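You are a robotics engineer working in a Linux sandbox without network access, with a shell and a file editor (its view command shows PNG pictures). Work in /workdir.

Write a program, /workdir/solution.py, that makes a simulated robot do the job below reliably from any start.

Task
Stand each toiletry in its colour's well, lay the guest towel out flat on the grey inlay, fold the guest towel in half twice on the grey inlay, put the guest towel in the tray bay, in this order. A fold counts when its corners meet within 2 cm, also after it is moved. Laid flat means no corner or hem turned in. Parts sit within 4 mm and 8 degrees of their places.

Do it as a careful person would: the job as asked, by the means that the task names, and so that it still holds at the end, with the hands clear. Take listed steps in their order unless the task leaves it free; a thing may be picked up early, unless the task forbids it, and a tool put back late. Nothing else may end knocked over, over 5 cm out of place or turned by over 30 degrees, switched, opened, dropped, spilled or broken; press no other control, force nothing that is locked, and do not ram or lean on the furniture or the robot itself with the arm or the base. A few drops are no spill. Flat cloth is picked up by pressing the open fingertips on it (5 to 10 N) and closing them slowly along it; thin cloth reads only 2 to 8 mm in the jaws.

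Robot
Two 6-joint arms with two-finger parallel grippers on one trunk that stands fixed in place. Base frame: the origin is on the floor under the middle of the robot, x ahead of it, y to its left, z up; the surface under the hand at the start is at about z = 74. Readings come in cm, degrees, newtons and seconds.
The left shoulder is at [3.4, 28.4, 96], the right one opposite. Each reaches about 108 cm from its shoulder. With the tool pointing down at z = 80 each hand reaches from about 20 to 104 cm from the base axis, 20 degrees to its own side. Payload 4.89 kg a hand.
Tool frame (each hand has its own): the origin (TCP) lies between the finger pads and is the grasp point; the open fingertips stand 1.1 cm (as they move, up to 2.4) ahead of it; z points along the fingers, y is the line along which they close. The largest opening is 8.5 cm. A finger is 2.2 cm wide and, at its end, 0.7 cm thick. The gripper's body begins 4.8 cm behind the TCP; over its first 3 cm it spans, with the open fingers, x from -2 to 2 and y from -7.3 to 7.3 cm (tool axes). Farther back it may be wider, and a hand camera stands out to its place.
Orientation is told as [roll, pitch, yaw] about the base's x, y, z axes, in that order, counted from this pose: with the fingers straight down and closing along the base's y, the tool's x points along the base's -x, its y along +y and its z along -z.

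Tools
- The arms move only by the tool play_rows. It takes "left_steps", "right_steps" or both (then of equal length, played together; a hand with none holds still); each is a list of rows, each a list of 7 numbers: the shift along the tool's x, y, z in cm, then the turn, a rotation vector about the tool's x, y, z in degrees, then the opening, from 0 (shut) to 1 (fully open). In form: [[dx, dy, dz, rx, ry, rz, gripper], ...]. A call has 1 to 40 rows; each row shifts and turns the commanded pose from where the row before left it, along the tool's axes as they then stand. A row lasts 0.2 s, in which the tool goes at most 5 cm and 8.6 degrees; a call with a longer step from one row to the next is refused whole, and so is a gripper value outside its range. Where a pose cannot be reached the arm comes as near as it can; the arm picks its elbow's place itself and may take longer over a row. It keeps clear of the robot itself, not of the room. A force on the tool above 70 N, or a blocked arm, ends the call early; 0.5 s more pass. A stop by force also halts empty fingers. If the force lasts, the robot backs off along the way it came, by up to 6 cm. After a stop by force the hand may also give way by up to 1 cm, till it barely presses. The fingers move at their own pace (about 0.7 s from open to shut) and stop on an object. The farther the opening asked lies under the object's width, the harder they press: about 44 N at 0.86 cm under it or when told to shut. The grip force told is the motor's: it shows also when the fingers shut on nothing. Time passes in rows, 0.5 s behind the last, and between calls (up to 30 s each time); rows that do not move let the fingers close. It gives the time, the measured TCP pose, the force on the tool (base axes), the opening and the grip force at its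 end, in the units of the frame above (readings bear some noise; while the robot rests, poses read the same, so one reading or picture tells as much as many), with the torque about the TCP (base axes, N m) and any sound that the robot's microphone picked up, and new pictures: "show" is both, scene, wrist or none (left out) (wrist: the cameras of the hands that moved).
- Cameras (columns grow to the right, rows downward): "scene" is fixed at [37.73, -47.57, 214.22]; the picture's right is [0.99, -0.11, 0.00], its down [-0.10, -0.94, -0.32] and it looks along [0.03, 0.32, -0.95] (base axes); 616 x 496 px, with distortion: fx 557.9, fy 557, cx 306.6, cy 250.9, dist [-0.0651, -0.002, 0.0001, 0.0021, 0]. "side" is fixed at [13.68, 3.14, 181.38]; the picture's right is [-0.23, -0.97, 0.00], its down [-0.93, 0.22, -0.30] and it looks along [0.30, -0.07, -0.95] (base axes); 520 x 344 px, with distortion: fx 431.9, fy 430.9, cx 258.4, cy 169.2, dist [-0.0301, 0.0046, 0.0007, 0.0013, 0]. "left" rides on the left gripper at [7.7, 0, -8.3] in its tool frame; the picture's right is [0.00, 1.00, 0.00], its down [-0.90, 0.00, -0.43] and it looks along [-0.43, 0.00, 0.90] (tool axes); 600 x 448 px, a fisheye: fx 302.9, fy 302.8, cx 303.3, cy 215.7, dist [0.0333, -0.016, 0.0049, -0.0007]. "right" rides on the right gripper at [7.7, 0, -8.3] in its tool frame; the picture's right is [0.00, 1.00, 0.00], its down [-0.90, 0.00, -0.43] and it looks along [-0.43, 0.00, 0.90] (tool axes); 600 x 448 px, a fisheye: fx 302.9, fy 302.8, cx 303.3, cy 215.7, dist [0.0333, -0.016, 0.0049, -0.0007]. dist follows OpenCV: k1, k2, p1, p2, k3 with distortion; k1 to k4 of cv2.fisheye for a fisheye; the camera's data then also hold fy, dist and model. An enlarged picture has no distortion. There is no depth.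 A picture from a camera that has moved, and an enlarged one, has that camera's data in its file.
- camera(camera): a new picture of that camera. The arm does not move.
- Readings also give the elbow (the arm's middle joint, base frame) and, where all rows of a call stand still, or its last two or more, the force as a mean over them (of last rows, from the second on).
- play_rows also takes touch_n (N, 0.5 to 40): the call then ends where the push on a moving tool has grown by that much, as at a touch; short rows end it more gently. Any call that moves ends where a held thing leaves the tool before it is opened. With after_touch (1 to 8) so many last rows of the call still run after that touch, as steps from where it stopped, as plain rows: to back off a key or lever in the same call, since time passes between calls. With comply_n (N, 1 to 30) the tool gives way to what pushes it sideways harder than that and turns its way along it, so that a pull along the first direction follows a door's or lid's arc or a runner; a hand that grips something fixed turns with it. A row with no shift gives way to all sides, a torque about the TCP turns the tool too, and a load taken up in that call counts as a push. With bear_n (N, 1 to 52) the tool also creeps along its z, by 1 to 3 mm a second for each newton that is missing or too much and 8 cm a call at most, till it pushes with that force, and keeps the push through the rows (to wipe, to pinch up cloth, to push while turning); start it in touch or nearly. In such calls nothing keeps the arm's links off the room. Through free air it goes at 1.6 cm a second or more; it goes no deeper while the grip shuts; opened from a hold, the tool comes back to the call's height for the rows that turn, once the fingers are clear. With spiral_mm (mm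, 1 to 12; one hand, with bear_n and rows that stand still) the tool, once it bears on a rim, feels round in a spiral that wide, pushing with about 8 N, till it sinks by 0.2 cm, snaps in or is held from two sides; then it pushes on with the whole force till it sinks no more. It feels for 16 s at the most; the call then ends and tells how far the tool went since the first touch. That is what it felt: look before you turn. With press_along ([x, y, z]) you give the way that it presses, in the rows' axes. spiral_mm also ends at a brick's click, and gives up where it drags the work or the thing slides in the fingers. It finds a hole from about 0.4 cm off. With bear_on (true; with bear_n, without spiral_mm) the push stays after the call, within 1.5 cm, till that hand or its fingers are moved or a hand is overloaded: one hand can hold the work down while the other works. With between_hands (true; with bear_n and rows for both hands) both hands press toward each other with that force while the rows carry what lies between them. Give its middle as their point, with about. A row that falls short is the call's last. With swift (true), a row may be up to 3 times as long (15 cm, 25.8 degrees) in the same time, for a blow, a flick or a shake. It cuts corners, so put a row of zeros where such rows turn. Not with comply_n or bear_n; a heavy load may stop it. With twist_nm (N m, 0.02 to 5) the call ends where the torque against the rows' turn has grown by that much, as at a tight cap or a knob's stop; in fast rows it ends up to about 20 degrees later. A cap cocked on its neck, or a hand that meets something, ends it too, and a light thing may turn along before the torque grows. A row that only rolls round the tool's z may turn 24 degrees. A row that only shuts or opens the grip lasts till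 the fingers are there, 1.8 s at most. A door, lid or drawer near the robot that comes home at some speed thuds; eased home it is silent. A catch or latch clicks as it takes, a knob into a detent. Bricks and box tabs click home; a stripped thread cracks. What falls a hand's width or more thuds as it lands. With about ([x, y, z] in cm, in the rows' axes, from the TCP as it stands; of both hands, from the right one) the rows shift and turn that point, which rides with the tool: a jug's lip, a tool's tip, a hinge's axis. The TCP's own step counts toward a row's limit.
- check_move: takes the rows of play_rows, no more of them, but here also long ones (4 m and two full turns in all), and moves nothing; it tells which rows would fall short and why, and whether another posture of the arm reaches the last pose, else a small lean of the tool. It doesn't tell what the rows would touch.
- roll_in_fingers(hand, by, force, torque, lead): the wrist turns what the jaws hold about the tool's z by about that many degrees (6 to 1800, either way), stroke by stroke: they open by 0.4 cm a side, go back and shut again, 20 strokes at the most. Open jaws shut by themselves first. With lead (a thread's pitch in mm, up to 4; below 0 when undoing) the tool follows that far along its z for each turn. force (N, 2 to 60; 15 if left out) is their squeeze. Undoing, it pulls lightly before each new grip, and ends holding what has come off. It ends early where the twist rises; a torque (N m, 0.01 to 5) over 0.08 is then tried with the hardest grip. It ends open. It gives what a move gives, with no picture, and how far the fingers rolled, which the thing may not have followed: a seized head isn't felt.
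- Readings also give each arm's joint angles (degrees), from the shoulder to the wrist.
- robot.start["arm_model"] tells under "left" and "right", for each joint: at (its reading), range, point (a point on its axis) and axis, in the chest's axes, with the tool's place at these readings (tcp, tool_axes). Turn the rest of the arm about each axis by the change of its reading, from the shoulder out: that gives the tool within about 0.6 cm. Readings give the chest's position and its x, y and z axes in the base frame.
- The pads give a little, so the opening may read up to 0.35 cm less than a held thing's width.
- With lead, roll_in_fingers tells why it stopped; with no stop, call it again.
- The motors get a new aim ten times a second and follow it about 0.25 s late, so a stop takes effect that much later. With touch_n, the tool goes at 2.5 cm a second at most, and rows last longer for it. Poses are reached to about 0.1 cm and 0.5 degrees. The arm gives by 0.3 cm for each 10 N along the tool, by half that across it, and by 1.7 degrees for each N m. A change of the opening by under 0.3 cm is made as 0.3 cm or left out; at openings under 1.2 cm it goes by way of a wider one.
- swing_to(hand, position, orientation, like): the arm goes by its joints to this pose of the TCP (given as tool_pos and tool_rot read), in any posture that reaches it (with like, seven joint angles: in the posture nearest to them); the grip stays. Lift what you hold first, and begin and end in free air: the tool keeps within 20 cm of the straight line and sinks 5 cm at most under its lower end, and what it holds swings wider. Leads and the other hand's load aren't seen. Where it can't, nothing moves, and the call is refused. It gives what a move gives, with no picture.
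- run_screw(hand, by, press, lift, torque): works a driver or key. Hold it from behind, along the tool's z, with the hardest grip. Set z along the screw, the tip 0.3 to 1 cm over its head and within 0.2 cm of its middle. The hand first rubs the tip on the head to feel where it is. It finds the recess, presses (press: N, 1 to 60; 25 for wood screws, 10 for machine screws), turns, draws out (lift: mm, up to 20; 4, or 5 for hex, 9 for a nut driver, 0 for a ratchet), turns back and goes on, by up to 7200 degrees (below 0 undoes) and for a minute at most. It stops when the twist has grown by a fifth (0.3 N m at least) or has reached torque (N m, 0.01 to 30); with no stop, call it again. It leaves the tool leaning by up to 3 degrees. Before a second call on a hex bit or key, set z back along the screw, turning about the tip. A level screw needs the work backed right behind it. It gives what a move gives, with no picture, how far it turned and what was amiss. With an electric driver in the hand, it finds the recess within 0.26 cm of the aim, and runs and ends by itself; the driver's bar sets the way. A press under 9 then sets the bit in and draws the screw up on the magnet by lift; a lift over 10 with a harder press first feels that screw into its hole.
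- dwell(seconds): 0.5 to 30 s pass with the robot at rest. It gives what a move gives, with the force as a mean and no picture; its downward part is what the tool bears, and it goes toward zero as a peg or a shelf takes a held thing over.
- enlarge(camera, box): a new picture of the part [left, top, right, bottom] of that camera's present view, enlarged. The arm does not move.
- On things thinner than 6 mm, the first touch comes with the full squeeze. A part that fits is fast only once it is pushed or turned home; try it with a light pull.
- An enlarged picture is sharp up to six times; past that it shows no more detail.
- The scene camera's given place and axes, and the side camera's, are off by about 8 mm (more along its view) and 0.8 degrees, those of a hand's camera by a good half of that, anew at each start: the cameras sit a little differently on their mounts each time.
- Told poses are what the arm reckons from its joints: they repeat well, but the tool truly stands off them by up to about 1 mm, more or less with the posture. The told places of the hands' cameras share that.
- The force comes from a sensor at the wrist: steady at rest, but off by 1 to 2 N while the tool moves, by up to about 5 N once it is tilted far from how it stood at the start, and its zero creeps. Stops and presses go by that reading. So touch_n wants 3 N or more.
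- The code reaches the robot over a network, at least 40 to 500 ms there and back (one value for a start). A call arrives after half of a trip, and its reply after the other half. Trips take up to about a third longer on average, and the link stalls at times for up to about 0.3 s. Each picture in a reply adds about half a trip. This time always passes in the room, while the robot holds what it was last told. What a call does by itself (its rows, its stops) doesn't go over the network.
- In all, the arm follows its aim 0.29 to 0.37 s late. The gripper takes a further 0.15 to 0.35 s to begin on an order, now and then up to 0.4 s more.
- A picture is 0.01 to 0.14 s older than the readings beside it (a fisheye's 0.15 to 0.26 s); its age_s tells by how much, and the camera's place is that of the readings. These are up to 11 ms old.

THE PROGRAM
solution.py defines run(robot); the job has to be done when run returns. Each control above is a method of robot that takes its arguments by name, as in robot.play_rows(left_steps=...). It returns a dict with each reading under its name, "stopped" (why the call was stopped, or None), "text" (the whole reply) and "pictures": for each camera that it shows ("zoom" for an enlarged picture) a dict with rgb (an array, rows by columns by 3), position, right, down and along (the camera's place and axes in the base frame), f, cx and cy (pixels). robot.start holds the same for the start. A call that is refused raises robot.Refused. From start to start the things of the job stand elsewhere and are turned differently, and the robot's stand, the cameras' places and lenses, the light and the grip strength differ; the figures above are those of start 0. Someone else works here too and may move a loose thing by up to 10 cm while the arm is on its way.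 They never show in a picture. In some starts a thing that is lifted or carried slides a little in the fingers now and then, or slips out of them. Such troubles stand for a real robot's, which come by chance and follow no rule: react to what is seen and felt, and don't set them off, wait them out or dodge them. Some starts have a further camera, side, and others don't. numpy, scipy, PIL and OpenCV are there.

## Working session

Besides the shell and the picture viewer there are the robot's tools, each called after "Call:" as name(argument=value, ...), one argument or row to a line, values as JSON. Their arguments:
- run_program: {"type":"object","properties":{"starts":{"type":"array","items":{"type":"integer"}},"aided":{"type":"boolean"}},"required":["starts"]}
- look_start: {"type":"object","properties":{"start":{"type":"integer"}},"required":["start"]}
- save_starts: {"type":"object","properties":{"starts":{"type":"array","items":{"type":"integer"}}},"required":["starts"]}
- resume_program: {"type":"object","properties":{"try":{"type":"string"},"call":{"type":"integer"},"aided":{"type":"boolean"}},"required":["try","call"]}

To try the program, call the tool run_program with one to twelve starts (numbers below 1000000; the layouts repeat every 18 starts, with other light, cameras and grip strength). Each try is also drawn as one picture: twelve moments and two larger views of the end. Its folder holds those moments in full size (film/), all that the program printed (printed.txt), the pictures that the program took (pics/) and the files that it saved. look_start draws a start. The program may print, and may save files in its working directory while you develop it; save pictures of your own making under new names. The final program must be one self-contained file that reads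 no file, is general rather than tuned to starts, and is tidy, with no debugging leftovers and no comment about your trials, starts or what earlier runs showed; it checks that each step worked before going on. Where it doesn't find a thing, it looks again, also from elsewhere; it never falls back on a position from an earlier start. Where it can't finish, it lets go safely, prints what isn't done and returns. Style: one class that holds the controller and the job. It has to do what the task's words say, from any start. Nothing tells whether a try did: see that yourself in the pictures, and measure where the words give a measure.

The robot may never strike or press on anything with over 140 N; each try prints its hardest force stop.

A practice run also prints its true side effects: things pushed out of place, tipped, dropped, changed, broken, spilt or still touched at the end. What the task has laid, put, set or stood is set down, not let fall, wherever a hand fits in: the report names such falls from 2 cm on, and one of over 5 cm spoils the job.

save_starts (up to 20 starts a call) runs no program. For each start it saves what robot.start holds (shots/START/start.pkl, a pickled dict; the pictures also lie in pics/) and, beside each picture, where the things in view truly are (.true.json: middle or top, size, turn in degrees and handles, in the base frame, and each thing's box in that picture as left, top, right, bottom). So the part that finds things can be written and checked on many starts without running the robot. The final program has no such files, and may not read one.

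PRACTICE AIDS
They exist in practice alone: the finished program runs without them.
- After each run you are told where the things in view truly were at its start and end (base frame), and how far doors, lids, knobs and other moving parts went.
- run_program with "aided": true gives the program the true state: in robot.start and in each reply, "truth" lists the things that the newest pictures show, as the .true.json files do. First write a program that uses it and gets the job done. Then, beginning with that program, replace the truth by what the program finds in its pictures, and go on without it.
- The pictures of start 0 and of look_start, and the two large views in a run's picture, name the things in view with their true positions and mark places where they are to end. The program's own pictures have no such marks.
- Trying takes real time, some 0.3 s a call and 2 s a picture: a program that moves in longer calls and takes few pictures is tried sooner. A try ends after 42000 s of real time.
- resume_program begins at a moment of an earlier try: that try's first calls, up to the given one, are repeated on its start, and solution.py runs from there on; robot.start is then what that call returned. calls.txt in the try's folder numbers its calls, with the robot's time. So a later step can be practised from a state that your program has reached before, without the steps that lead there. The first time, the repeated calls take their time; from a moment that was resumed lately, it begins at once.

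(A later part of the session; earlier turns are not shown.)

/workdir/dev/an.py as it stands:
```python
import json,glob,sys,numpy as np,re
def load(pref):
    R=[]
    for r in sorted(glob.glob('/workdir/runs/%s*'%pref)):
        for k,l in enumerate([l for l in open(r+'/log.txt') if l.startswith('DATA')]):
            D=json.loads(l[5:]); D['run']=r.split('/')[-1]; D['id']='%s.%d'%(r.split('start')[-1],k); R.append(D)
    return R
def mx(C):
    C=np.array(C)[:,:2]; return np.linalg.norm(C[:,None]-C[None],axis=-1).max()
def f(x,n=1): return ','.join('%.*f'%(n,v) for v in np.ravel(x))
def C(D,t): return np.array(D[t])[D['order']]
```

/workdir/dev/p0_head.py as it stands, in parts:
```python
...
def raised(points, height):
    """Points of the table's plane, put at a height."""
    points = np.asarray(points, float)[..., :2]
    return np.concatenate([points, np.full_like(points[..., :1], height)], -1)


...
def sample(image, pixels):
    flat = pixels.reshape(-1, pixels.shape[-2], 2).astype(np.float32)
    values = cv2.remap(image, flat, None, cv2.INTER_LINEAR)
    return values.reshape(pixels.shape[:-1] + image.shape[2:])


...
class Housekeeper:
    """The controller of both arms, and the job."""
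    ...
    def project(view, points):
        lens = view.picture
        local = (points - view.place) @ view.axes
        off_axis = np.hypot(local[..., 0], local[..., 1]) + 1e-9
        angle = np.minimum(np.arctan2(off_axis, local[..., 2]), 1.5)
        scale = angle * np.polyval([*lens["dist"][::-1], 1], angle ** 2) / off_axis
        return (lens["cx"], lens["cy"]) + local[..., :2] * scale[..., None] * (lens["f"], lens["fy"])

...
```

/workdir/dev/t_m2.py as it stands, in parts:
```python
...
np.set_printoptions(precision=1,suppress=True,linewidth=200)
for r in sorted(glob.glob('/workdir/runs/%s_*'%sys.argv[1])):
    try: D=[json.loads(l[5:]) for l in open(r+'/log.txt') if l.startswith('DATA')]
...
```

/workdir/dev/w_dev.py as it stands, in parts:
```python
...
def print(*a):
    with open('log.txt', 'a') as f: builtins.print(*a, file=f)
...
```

```bash
cd /workdir/dev; ls ../runs/047_start122; cp ../solution.py old/solution_047.py; cat > t_047.py <<'EOF'
import numpy as np
C={118:[[65.4,-31.8,74.9],[64.0,-31.6,75.5],[64.5,-32.2,76.1],[65.3,-31.6,76.7]],
119:[[66.4,-36.4,75.9],[66.2,-37.6,76.6],[66.0,-36.8,74.9],[65.5,-36.7,75.5]],
120:[[70.2,-36.0,75.5],[70.6,-36.7,74.9],[70.1,-36.2,76.6],[69.4,-35.8,76.0]],
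121:[[65.7,-36.8,76.8],[65.9,-35.3,75.6],[66.3,-36.4,75.5],[65.8,-36.5,75.0]],
122:[[65.5,-31.0,76.0],[65.8,-32.3,77.9],[66.0,-31.6,75.0],[65.6,-31.1,75.4]],
123:[[70.6,-35.3,75.4],[69.9,-35.4,74.9],[69.9,-36.2,76.8],[70.2,-34.4,75.8]],
124:[[66.2,-31.7,74.9],[65.6,-31.4,75.4],[66.0,-31.2,76.0],[66.0,-32.5,77.6]],
125:[[65.1,-31.8,76.7],[64.8,-30.0,75.6],[65.5,-30.8,75.4],[64.8,-30.9,74.9]],
126:[[64.0,-30.4,76.7],[64.4,-29.3,76.3],[64.3,-29.7,75.4],[63.9,-30.6,74.9]],
127:[[65.7,-31.5,74.9],[65.2,-31.4,75.5],[65.8,-31.3,76.0],[65.6,-32.3,76.8]],
128:[[66.2,-32.2,76.1],[66.0,-32.5,78.0],[66.3,-31.3,74.9],[65.7,-31.1,75.7]],
129:[[70.6,-26.3,74.9],[70.8,-25.6,75.9],[70.1,-25.0,76.0],[70.5,-26.4,77.6]]}
B={118:([55.0,-41.6],[67.2,-50.2,62.3,-50.2,57.4,-50.2,52.5,-50.1,47.6,-50.1,42.7,-50.0]),
119:([55,-46.5],[67.2,-55.1,62.4,-55.1,57.5,-55.2,52.6,-55.2,47.7,-55.1,42.8,-55.2]),
120:([60,-46.5],[72.3,-55,67.4,-55,62.5,-55,57.6,-55.1,52.7,-55,47.7,-55]),
121:([55,-46.5],[67.3,-55,62.3,-55,57.4,-55,52.6,-55,47.7,-55.1,42.8,-55]),
122:([55,-41.5],[67.3,-49.9,62.2,-49.9,57.5,-50.1,52.5,-50,47.7,-49.9,42.7,-49.9]),
123:([60,-46.5],[72.2,-55,67.3,-54.9,62.4,-55,57.6,-54.9,52.5,-55,47.7,-54.9]),
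124:([55,-41.5],[67.3,-50.1,62.4,-50.1,57.6,-50.1,52.5,-50.1,47.7,-50.1,42.7,-50.1]),
125:([55,-41.6],[67.2,-50,62.4,-50,57.5,-50.1,52.6,-50,47.6,-50.1,42.8,-50.2]),
126:([55,-41.5],[67.3,-49.9,62.3,-49.9,57.5,-50,52.5,-49.9,47.6,-50,42.7,-50.1]),
127:([55,-41.5],[67.3,-49.8,62.4,-49.9,57.4,-50,52.5,-50,47.7,-49.9,42.8,-50]),
128:([55,-41.5],[67.3,-50,62.4,-49.9,57.5,-50,52.6,-49.9,47.6,-50,42.8,-49.9]),
129:([60.2,-36.7],[72.4,-45.2,67.5,-45.3,62.6,-45.3,57.8,-45.3,52.8,-45.3,47.9,-45.3])}
for s,c in C.items():
    c=np.array(c); d=c[:,None]-c; t,b=B[s]; W=np.c_[t[0]+4.9*(2.5-np.arange(6)),np.full(6,t[1]-8.5)]
    adj=np.linalg.norm(c-np.roll(c,1,0),axis=1)
    print(s,'corner gap: level %.2f, 3D %.2f'%(np.linalg.norm(d[...,:2],axis=-1).max(),np.linalg.norm(d,axis=-1).max()),'adjacent 3D',adj.round(1),'bottles off %.1f mm'%(10*np.linalg.norm(np.reshape(b,(6,2))-W,axis=1).max()))
EOF
python3 t_047.py
```

```text
calls.txt
film
film.png
pics
printed.txt
solution.py
118 corner gap: level 1.41, 3D 1.81 adjacent 3D [1.8 1.5 1.  1.2] bottles off 1.1 mm
119 corner gap: level 1.22, 3D 1.89 adjacent 3D [1.  1.4 1.9 0.8] bottles off 2.1 mm
120 corner gap: level 1.50, 3D 1.86 adjacent 3D [1.  1.  1.8 1. ] bottles off 1.1 mm
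121 corner gap: level 1.51, 3D 1.93 adjacent 3D [1.8 1.9 1.2 0.7] bottles off 1.1 mm
122 corner gap: level 1.33, 3D 2.99 adjacent 3D [0.6 2.3 3.  0.8] bottles off 1.8 mm
123 corner gap: level 1.82, 3D 2.08 adjacent 3D [1.1 0.9 2.1 2.1] bottles off 1.5 mm
124 corner gap: level 1.30, 3D 2.82 adjacent 3D [2.8 0.8 0.7 2.1] bottles off 1.8 mm
125 corner gap: level 1.82, 3D 2.13 adjacent 3D [2.  2.1 1.1 0.9] bottles off 1.1 mm
126 corner gap: level 1.39, 3D 1.97 adjacent 3D [1.8 1.2 1.  1.1] bottles off 1.1 mm
127 corner gap: level 1.02, 3D 2.06 adjacent 3D [2.1 0.8 0.8 1.3] bottles off 2.1 mm
128 corner gap: level 1.43, 3D 3.34 adjacent 3D [1.3 1.9 3.3 1. ] bottles off 1.1 mm
129 corner gap: level 1.46, 3D 2.70 adjacent 3D [2.7 1.2 0.9 2.2] bottles off 1.1 mm
```

View /workdir/runs/047_start122/film.png

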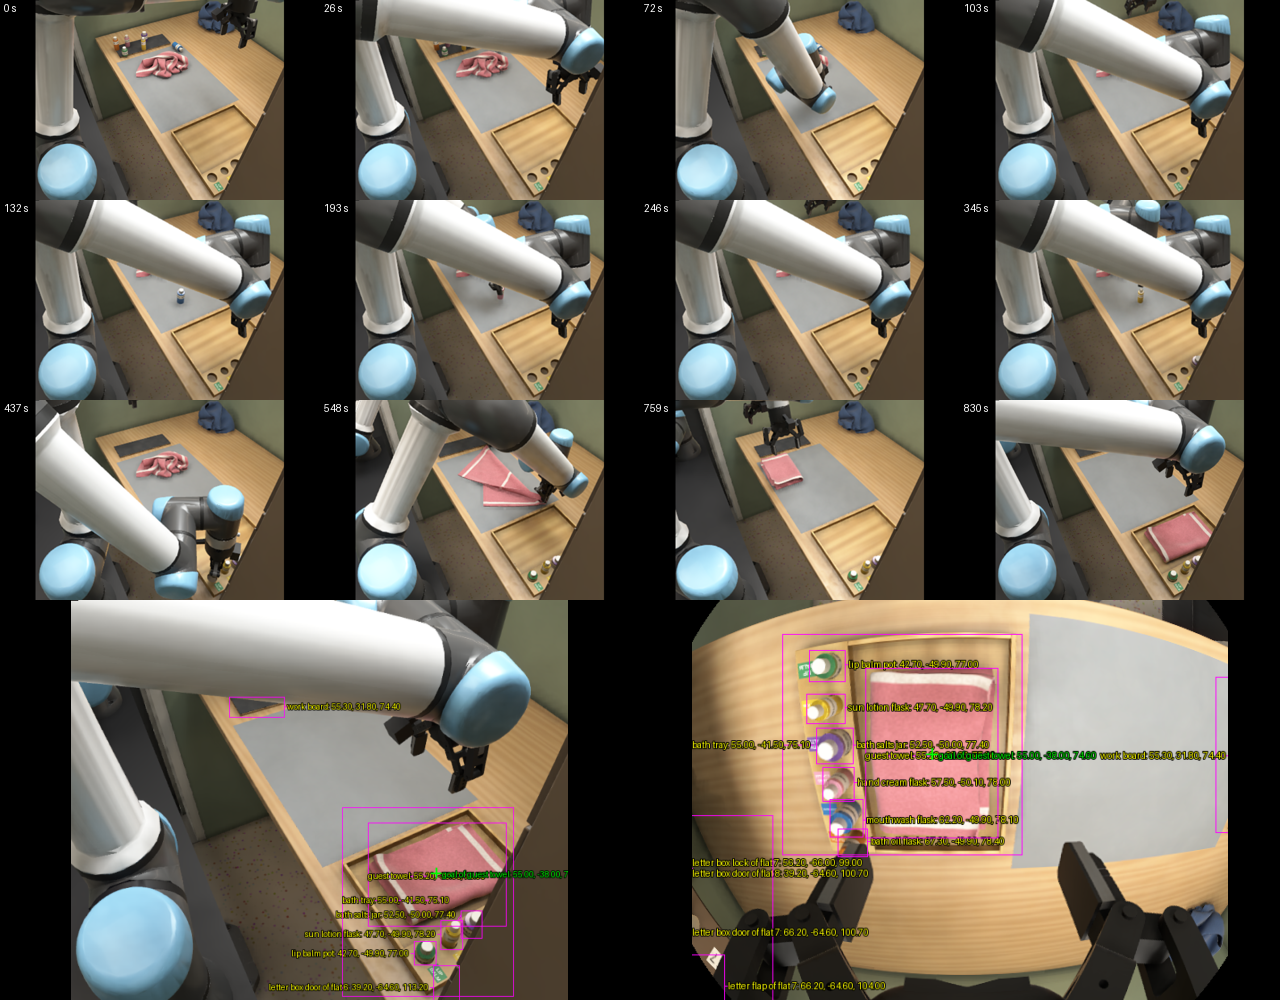

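```bash
cd /workdir/dev; cat > t_z.py <<'EOF'
from an import *
for D in load('04'):
    if 'two' not in D or 'order' not in D: continue
    s='%s %s w2 %s>%s '%(D['run'][:3],D['id'],D['w2'][0],D['wend2'][0])
    for t in ('one','two','bay'):
        if t in D:
            c=C(D,t); s+=' %s z %s'%(t[0],f(c[:,2]-(0.6 if t=='bay' else 0)))
            if t!='one': s+=' d41 %s'%f((c[3]-c[0])[:2])
    print(s.replace('0.','.'))
EOF
python3 t_z.py; for s in 122 124 128 129; do ls ../runs/047_start$s/pics/*.png | tail -9 | xargs -n1 basename | tr '\n' ' '; echo; done
```

```text
407_right.png 417_right.png 419_right.png 421_right.png 423_left.png 424_right.png 426_left.png 427_right.png 429_right.png 
399_right.png 409_right.png 411_right.png 413_right.png 415_left.png 416_right.png 418_left.png 419_right.png 421_right.png 
958_left.png 959_right.png 961_left.png 962_right.png 964_left.png 965_right.png 972_left.png 977_left.png 995_right.png 
977_left.png 978_right.png 980_left.png 981_right.png 983_left.png 984_right.png 986_right.png 996_right.png 998_right.png Traceback (most recent call last):
  File "/workdir/dev/t_z.py", line 2, in <module>
    for D in load('04'):
             ~~~~^^^^^^
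  File "/workdir/dev/an.py", line 5, in load
    for k,l in enumerate([l for l in open(r+'/log.txt') if l.startswith('DATA')]):
                                     ~~~~^^^^^^^^^^^^^^
FileNotFoundError: [Errno 2] No such file or directory: '/workdir/runs/047_start118/log.txt'
```

```bash
cd /workdir/dev; sed -i "s/load('04')/load('04[2-4]')/" t_z.py; sed -i "s/D\['w2'\]\[0\],D\['wend2'\]\[0\]/D.get('w2',[0])[0],D.get('wend2',[0])[0]/" t_z.py; python3 t_z.py; python3 - <<'EOF'
import glob,cv2,numpy as np,os
ims=[]
for s in (122,124,128,129,127,119):
    P=sorted(glob.glob(f'/workdir/runs/047_start{s}/pics/*.png'),key=lambda p:int(os.path.basename(p).split('_')[0]))
    print(s,[os.path.basename(p) for p in P[-9:]])
    ims.append(np.vstack([cv2.resize(cv2.imread(P[k])[60:300,200:420],None,fx=1.3,fy=1.3) for k in (-7,-6)]))
cv2.imwrite('/workdir/view/a.jpg',np.hstack(ims))
EOF
```

```text
042 28.0 w2 .76>.68  o z .9,1.1,1.2,.5 t z .8,.9,1.7,2.1 d41 .7,-.8 b z .5,1.0,1.8,2.2 d41 -.4,-1.5
042 28.1 w2 .73>.65  o z .3,1.4,1.2,.3 t z .3,.9,1.6,2.9 d41 .5,1.0 b z .3,.9,1.6,2.8 d41 1.7,-1.2
042 28.2 w2 .76>.65  o z .3,1.6,1.1,.3 t z .3,1.0,1.5,3.0 d41 -.2,-.2 b z .3,1.0,1.5,3.0 d41 .3,-.8
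042 28.3 w2 .73>.59  o z .4,1.9,1.6,.4 t z .3,.9,1.6,2.1 d41 -.5,.1 b z .3,1.0,1.6,2.1 d41 .2,-.4
042 28.4 w2 .68>.59  o z .4,1.5,1.6,.3 t z .3,.9,1.4,2.4 d41 -.7,.2
042 29.0 w2 .72>.49  o z .3,1.2,1.7,.3 t z .3,.5,1.6,2.4 d41 .4,-.1 b z .3,.7,1.6,2.4 d41 .3,-.8
042 29.1 w2 .72>.65  o z .4,.9,1.3,.3 t z .3,.8,1.7,2.3 d41 .2,.5 b z .4,.8,1.7,2.1 d41 .8,-1.4
042 29.2 w2 .8>.68  o z .3,1.9,1.7,.3 t z .3,.9,1.5,2.4 d41 -.7,.4 b z .3,.9,1.5,2.3 d41 .7,-.7
042 29.3 w2 .87>.68  o z .6,1.7,1.5,.5 t z .4,.9,1.6,2.2 d41 -1.0,.2 b z .4,1.1,1.5,2.0 d41 .4,-.3
042 29.4 w2 .8>.61  o z .3,.7,1.4,.3 t z .3,.7,1.6,2.3 d41 .8,.3 b z .3,.8,1.5,2.3 d41 1.2,-2.1
042 3.1 w2 .73>.6  o z .3,1.8,1.5,.3 t z .3,1.5,1.2,2.9 d41 .5,-.3 b z .3,1.6,1.3,2.8 d41 -.2,-.9
042 3.2 w2 .68>.47  o z .6,1.9,1.7,.7 t z .4,1.2,1.4,2.3 d41 .3,-.9 b z .4,1.5,1.4,2.2 d41 -.3,-1.9
042 3.3 w2 .75>.6  o z 1.2,1.3,1.0,.4 t z 1.2,1.1,1.5,1.8 d41 -.5,.3 b z 1.2,1.1,1.5,1.5 d41 .5,-1.1
042 3.4 w2 .68>.47  o z 1.1,1.3,1.3,.3 t z 1.1,1.0,1.6,2.1 d41 .7,-.3 b z 1.1,1.0,1.6,2.0 d41 .2,-1.4
042 31.0 w2 .69>.49  o z .3,1.5,.9,.7 t z .3,1.1,1.5,2.1 d41 .7,-.5 b z .3,1.2,1.5,2.1 d41 -.6,-2.1
042 32.1 w2 .76>.68  o z .3,1.6,1.8,.6 t z .3,.9,1.4,2.1 d41 .2,-.3 b z .3,.9,1.4,2.0 d41 .3,-.7
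042 32.2 w2 .81>.49  o z .3,1.9,1.6,.7 t z .3,.9,1.5,2.1 d41 .1,-.1 b z .3,.9,1.5,2.1 d41 .5,-.7
042 32.3 w2 .68>.59  o z .3,1.2,1.3,.5 t z .3,.7,1.5,2.1 d41 .1,.2 b z .3,.8,1.5,2.1 d41 .2,-.8
042 34.0 w2 .63>.48  o z .3,.8,1.0,.4 t z .3,.8,1.5,2.1 d41 .2,.0 b z .3,.8,1.6,2.1 d41 .0,-.5
042 34.1 w2 .67>.63  o z .3,1.4,1.9,.3 t z .3,.7,1.4,2.7 d41 -.1,.1 b z .3,.7,1.3,2.8 d41 .1,-.4
042 34.2 w2 .78>.48  o z .3,1.2,1.8,.3 t z .3,.7,1.5,2.2 d41 .6,.1 b z .3,.8,1.4,2.2 d41 .0,-1.0
042 34.3 w2 .63>.59  o z .3,.9,2.2,1.1 t z .3,.7,1.3,2.0 d41 1.1,.5 b z .3,.7,1.3,2.0 d41 .9,-1.6
042 35.0 w2 .71>.6  o z .3,1.5,1.6,.5 t z .3,.9,1.5,2.1 d41 1.2,-.3 b z .3,.9,1.5,2.0 d41 .3,-1.2
042 35.1 w2 .64>.64  o z .3,2.0,1.3,.8 t z .3,1.0,1.6,2.1 d41 .1,.0 b z .3,1.0,1.6,2.0 d41 .3,-.9
042 35.2 w2 .81>.64  o z .3,2.3,1.7,1.1 t z .3,1.1,1.5,2.1 d41 .5,.2 b z .3,1.0,1.6,2.1 d41 .6,-1.3
042 35.3 w2 .76>.71  o z .7,1.3,.9,.3 t z .3,.8,1.6,3.1 d41 .9,.5 b z .3,.8,1.6,3.1 d41 .7,-1.7
042 35.4 w2 .85>.69  o z .8,1.3,2.1,.5 t z .5,.8,1.2,1.9 d41 .3,-.3 b z .5,.9,1.3,1.9 d41 .3,-1.0
042 35.5 w2 .87>.71  o z .7,1.4,2.0,.3 t z .3,.8,1.3,2.7 d41 .3,.5 b z .3,.8,1.4,2.6 d41 1.1,-1.4
042 36.0 w2 .81>.73  o z .5,1.4,.8,.6 t z .3,.8,.9,2.8 d41 .0,-.9 b z .3,.9,1.3,2.7 d41 -.3,-.8
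042 36.1 w2 .75>.65  o z .3,1.9,1.8,.4 t z .3,1.0,1.6,3.0 d41 -.4,.9 b z .3,1.0,1.6,3.1 d41 .4,-.7
042 36.2 w2 .6>.44  o z .6,1.9,1.6,.3 t z .3,.8,1.8,2.5 d41 .2,.0 b z .3,.9,1.8,2.5 d41 .1,-.8
042 36.3 w2 .75>.6  o z .3,1.6,1.3,.8 t z .3,.7,1.5,3.0 d41 .3,.6 b z .3,.9,1.5,3.0 d41 .6,-.9
042 37.0 w2 .7>.64  o z .3,1.7,1.3,.4 t z .3,.8,1.7,2.0 d41 .3,1.0 b z .3,.9,1.8,2.0 d41 1.4,-1.5
042 37.1 w2 .7>.61  o z .4,1.0,1.7,.4 t z .3,.7,1.3,2.2 d41 .2,-.5 b z .3,.7,1.3,2.1 d41 .2,-1.1
042 37.2 w2 .64>.45  o z .3,1.0,1.4,.3 t z .3,.7,1.3,2.3 d41 -.2,.3 b z .3,.8,1.3,2.2 d41 .8,-.2
042 37.3 w2 .67>.48  o z .3,2.3,1.4,.8 t z .3,1.1,1.7,2.2 d41 .2,-.2 b z .3,1.0,1.7,2.1 d41 .3,-1.0
042 37.4 w2 .7>.61  o z .3,2.3,1.5,.3 t z .3,1.0,1.5,3.1 d41 -.1,.0 b z .3,1.0,1.6,3.1 d41 .4,-.9
042 37.5 w2 .67>.61  o z .8,2.1,.9,.3 t z .5,1.3,1.8,3.2 d41 -.1,.0 b z .5,1.3,1.7,3.2 d41 .4,-1.0
042 39.0 w2 .72>.65  o z .8,1.8,1.4,.3 t z .3,.8,1.5,2.3 d41 -.6,.3 b z .3,.8,1.5,2.2 d41 .8,.0
042 39.1 w2 .49>.46  o z .4,1.6,1.5,1.1 t z .3,1.4,1.7,2.2 d41 .9,.5 b z .5,2.0,1.9,2.2 d41 .2,-2.3
042 39.2 w2 1.67>.68  o z .3,1.8,2.0,.3 t z .3,1.0,1.5,3.1 d41 -1.1,-.6 b z .3,1.0,1.5,3.0 d41 .2,.8
042 39.3 w2 .68>.61  o z .4,2.2,.9,.3 t z .3,1.0,1.6,3.1 d41 .4,.4 b z .3,1.0,1.6,3.2 d41 1.1,-1.9
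042 39.4 w2 .57>.49  o z .4,1.4,2.2,.3 t z .3,.9,1.3,2.4 d41 1.2,-.8 b z .4,1.0,1.4,2.4 d41 -.2,-1.8
042 39.5 w2 .61>.46  o z .3,2.2,1.5,.3 t z .3,1.0,1.6,2.3 d41 .3,-.3 b z .3,1.1,1.7,2.2 d41 .1,-.6
043 39.0 w2 .76>.65  o z .3,.9,1.0,.3 t z .3,.9,1.7,3.0 d41 -.4,-.1 b z .3,.9,1.8,2.7 d41 .0,-.5
044 4.4 w2 .68>.59  o z .3,1.4,1.4,.5 t z .3,1.0,1.6,2.0 d41 .2,-.5 b z .3,1.0,1.5,2.0 d41 -.1,-.7
044 41.0 w2 .71>.68  o z .3,1.1,1.1,.5 t z .3,1.0,1.5,2.1 d41 .0,-1.1 b z .3,1.0,1.5,2.0 d41 -.1,-.6
044 41.1 w2 .8>.68  o z .3,.9,1.5,.3 t z .3,.8,2.2,2.1 d41 .8,.1 b z .3,.9,2.2,2.0 d41 .0,-1.5
044 41.2 w2 .83>.68  o z 1.1,1.8,1.1,.3 t z .6,1.0,1.4,2.1 d41 -.2,-1.4 b z .5,1.1,1.3,2.1 d41 -1.1,-.2
044 42.1 w2 .67>.43  o z .3,2.1,1.7,1.2 t z .3,1.2,1.7,2.1 d41 -.2,-.8 b z .3,.9,1.5,2.0 d41 -.9,.4
044 42.2 w2 .65>.6  o z .3,1.4,1.2,.4 t z .3,.5,1.1,2.6 d41 -2.2,-1.3 b z .3,.5,1.2,2.6 d41 -.7,1.7
044 42.3 w2 .77>.43  o z .7,1.5,2.2,.8 t z .3,.9,1.3,2.2 d41 -.1,.2 b z .4,1.0,1.5,2.2 d41 .3,-.8
044 43.2 w2 .76>.45  o z .3,.9,1.5,.3 t z .3,.9,1.4,2.0 d41 .2,-.3 b z .3,.9,1.4,1.9 d41 .0,-1.0
044 43.5 w2 .76>.73  o z .3,1.1,1.2,.7 t z .3,1.0,1.7,2.7 d41 -1.5,-.6 b z .3,1.1,1.7,2.7 d41 .0,.9
044 44.3 w2 .76>.48  o z .3,1.2,1.8,.6 t z .3,.7,1.3,2.0 d41 -.3,-.3 b z .3,.8,1.3,2.0 d41 -.1,-.4
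044 44.4 w2 .68>.64  o z .5,2.1,1.8,.6 t z .4,1.0,1.5,2.1 d41 -1.0,-.7 b z .4,.9,1.4,2.0 d41 -.8,.6
044 45.5 w2 .8>.69  o z .3,.9,1.4,.3 t z .3,.7,1.2,3.2 d41 -.7,-.3
044 45.7 w2 .48>.48  o z .3,1.4,1.1,.3 t z .3,.5,1.6,3.0 d41 -1.0,-.3 b z .3,.6,1.6,2.7 d41 -.1,.3
044 46.2 w2 .81>.44  o z .4,1.0,1.6,.3 t z .3,.8,1.7,2.3 d41 .3,.0
044 46.5 w2 .68>.44  o z .3,.8,1.0,.3 t z .3,.7,1.5,2.3 d41 -.5,-.8 b z .3,.8,1.6,2.3 d41 -.5,-.4
044 47.1 w2 .7>.55  o z .3,.8,1.2,.3 t z .3,.8,1.8,2.8 d41 .1,.4
044 47.4 w2 .81>.67  o z .3,1.6,2.1,.4 t z .3,.8,1.0,2.4 d41 -1.2,-.3
044 47.6 w2 .89>.81  o z .3,1.1,1.0,.3 t z .3,.6,1.4,2.9 d41 -1.4,-.4 b z .3,.8,1.5,2.8 d41 -.1,.5
044 48.1 w2 .72>.72  o z .3,1.8,1.4,.9 t z .3,.9,1.5,2.4 d41 .3,-.2
044 48.2 w2 .72>.44  o z .6,2.0,1.4,.5 t z .5,1.1,1.6,2.1 d41 .7,-.4
044 48.6 w2 .72>.68  o z .3,1.9,1.9,.3 t z .3,1.0,1.5,3.1 d41 -1.1,-.7 b z .3,.9,1.4,2.9 d41 .0,1.3
044 49.5 w2 .69>.45  o z .3,1.1,1.3,1.6 t z .3,.8,1.5,2.1 d41 -.1,-.8 b z .3,.8,1.5,2.0 d41 -.4,-.1
122 ['407_right.png', '417_right.png', '419_right.png', '421_right.png', '423_left.png', '424_right.png', '426_left.png', '427_right.png', '429_right.png']
124 ['399_right.png', '409_right.png', '411_right.png', '413_right.png', '415_left.png', '416_right.png', '418_left.png', '419_right.png', '421_right.png']
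128 ['1213_right.png', '1222_right.png', '1224_right.png', '1226_right.png', '1228_left.png', '1229_right.png', '1231_left.png', '1232_right.png', '1234_right.png']
129 ['986_right.png', '996_right.png', '998_right.png', '1000_right.png', '1002_left.png', '1003_right.png', '1005_left.png', '1006_right.png', '1008_right.png']
127 ['404_right.png', '414_right.png', '416_right.png', '418_right.png', '420_left.png', '421_right.png', '423_left.png', '424_right.png', '426_right.png']
119 ['535_right.png', '545_right.png', '547_right.png', '549_right.png', '551_left.png', '552_right.png', '554_left.png', '555_right.png', '557_right.png']
```

View /workdir/view/a.jpg

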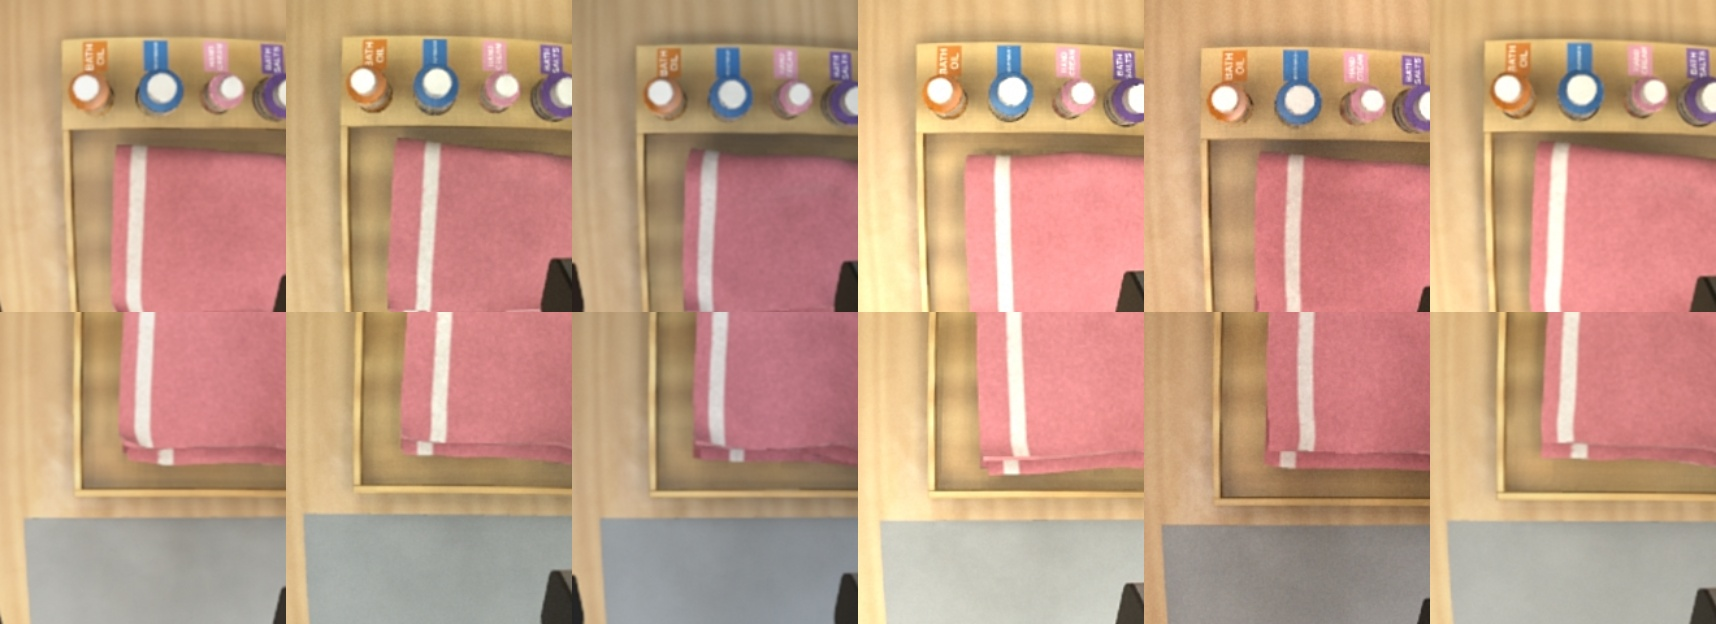

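```bash
cd /workdir/dev; cat ../runs/047_start122/pics/417_right.json | head -c 700; echo; cat > t_bay.py <<'EOF'
import glob,cv2,numpy as np,os,json,sys
sys.path.insert(0,'/workdir'); 
import importlib.util
sp=importlib.util.spec_from_file_location('s','/workdir/dev/old/solution_047.py'); S=importlib.util.module_from_spec(sp); sp.loader.exec_module(S)
from types import SimpleNamespace
ims=[]
for r in sorted(glob.glob('/workdir/runs/%s_*'%sys.argv[1])):
    P=sorted(glob.glob(r+'/pics/*.png'),key=lambda p:int(os.path.basename(p).split('_')[0]))
    p=P[-5+1]  # survey view from above the bay's near left corner
    j=json.load(open(p[:-4]+'.json')); j=j.get('camera',j); j.setdefault('f',j.get('fx'))
    v=SimpleNamespace(picture=j,place=np.array(j['position']),axes=np.column_stack([j[k] for k in('right','down','along')]))
    c=v.place[:2]+[0,0]
    j2=json.load(open(P[-8][:-4]+'.json')); j2=j2.get('camera',j2); bx=j2['position'][0]+8; by=v.place[1]+24-37.1
    g=np.mgrid[-14:14:.07,-10:11:.07].transpose(1,2,0)+[bx,by]
    im=S.sample(cv2.imread(p),S.Housekeeper.project(v,S.raised(g,76.2)))
    cv2.putText(im,r[-3:],(5,18),0,.6,(0,0,0),2); cv2.line(im,(200,10),(200+int(2/.07),10),(0,0,0),3); ims.append(im)
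while len(ims)%6: ims.append(0*ims[0])
cv2.imwrite('/workdir/view/a.jpg',np.vstack([np.hstack(ims[i:i+6]) for i in range(0,len(ims),6)]))
EOF
python3 t_bay.py 047
```

```text
{"position": [47.15, -45.81, 108.2], "right": [-1.0, -0.006, 0.0031], "down": [-0.0055, 0.9912, 0.1321], "along": [-0.0038, 0.132, -0.9913], "f": 302.9, "cx": 303.3, "cy": 215.7, "fy": 302.8, "dist": [0.0333, -0.016, 0.0049, -0.0007], "model": "fisheye", "age_s": 0.181}
```

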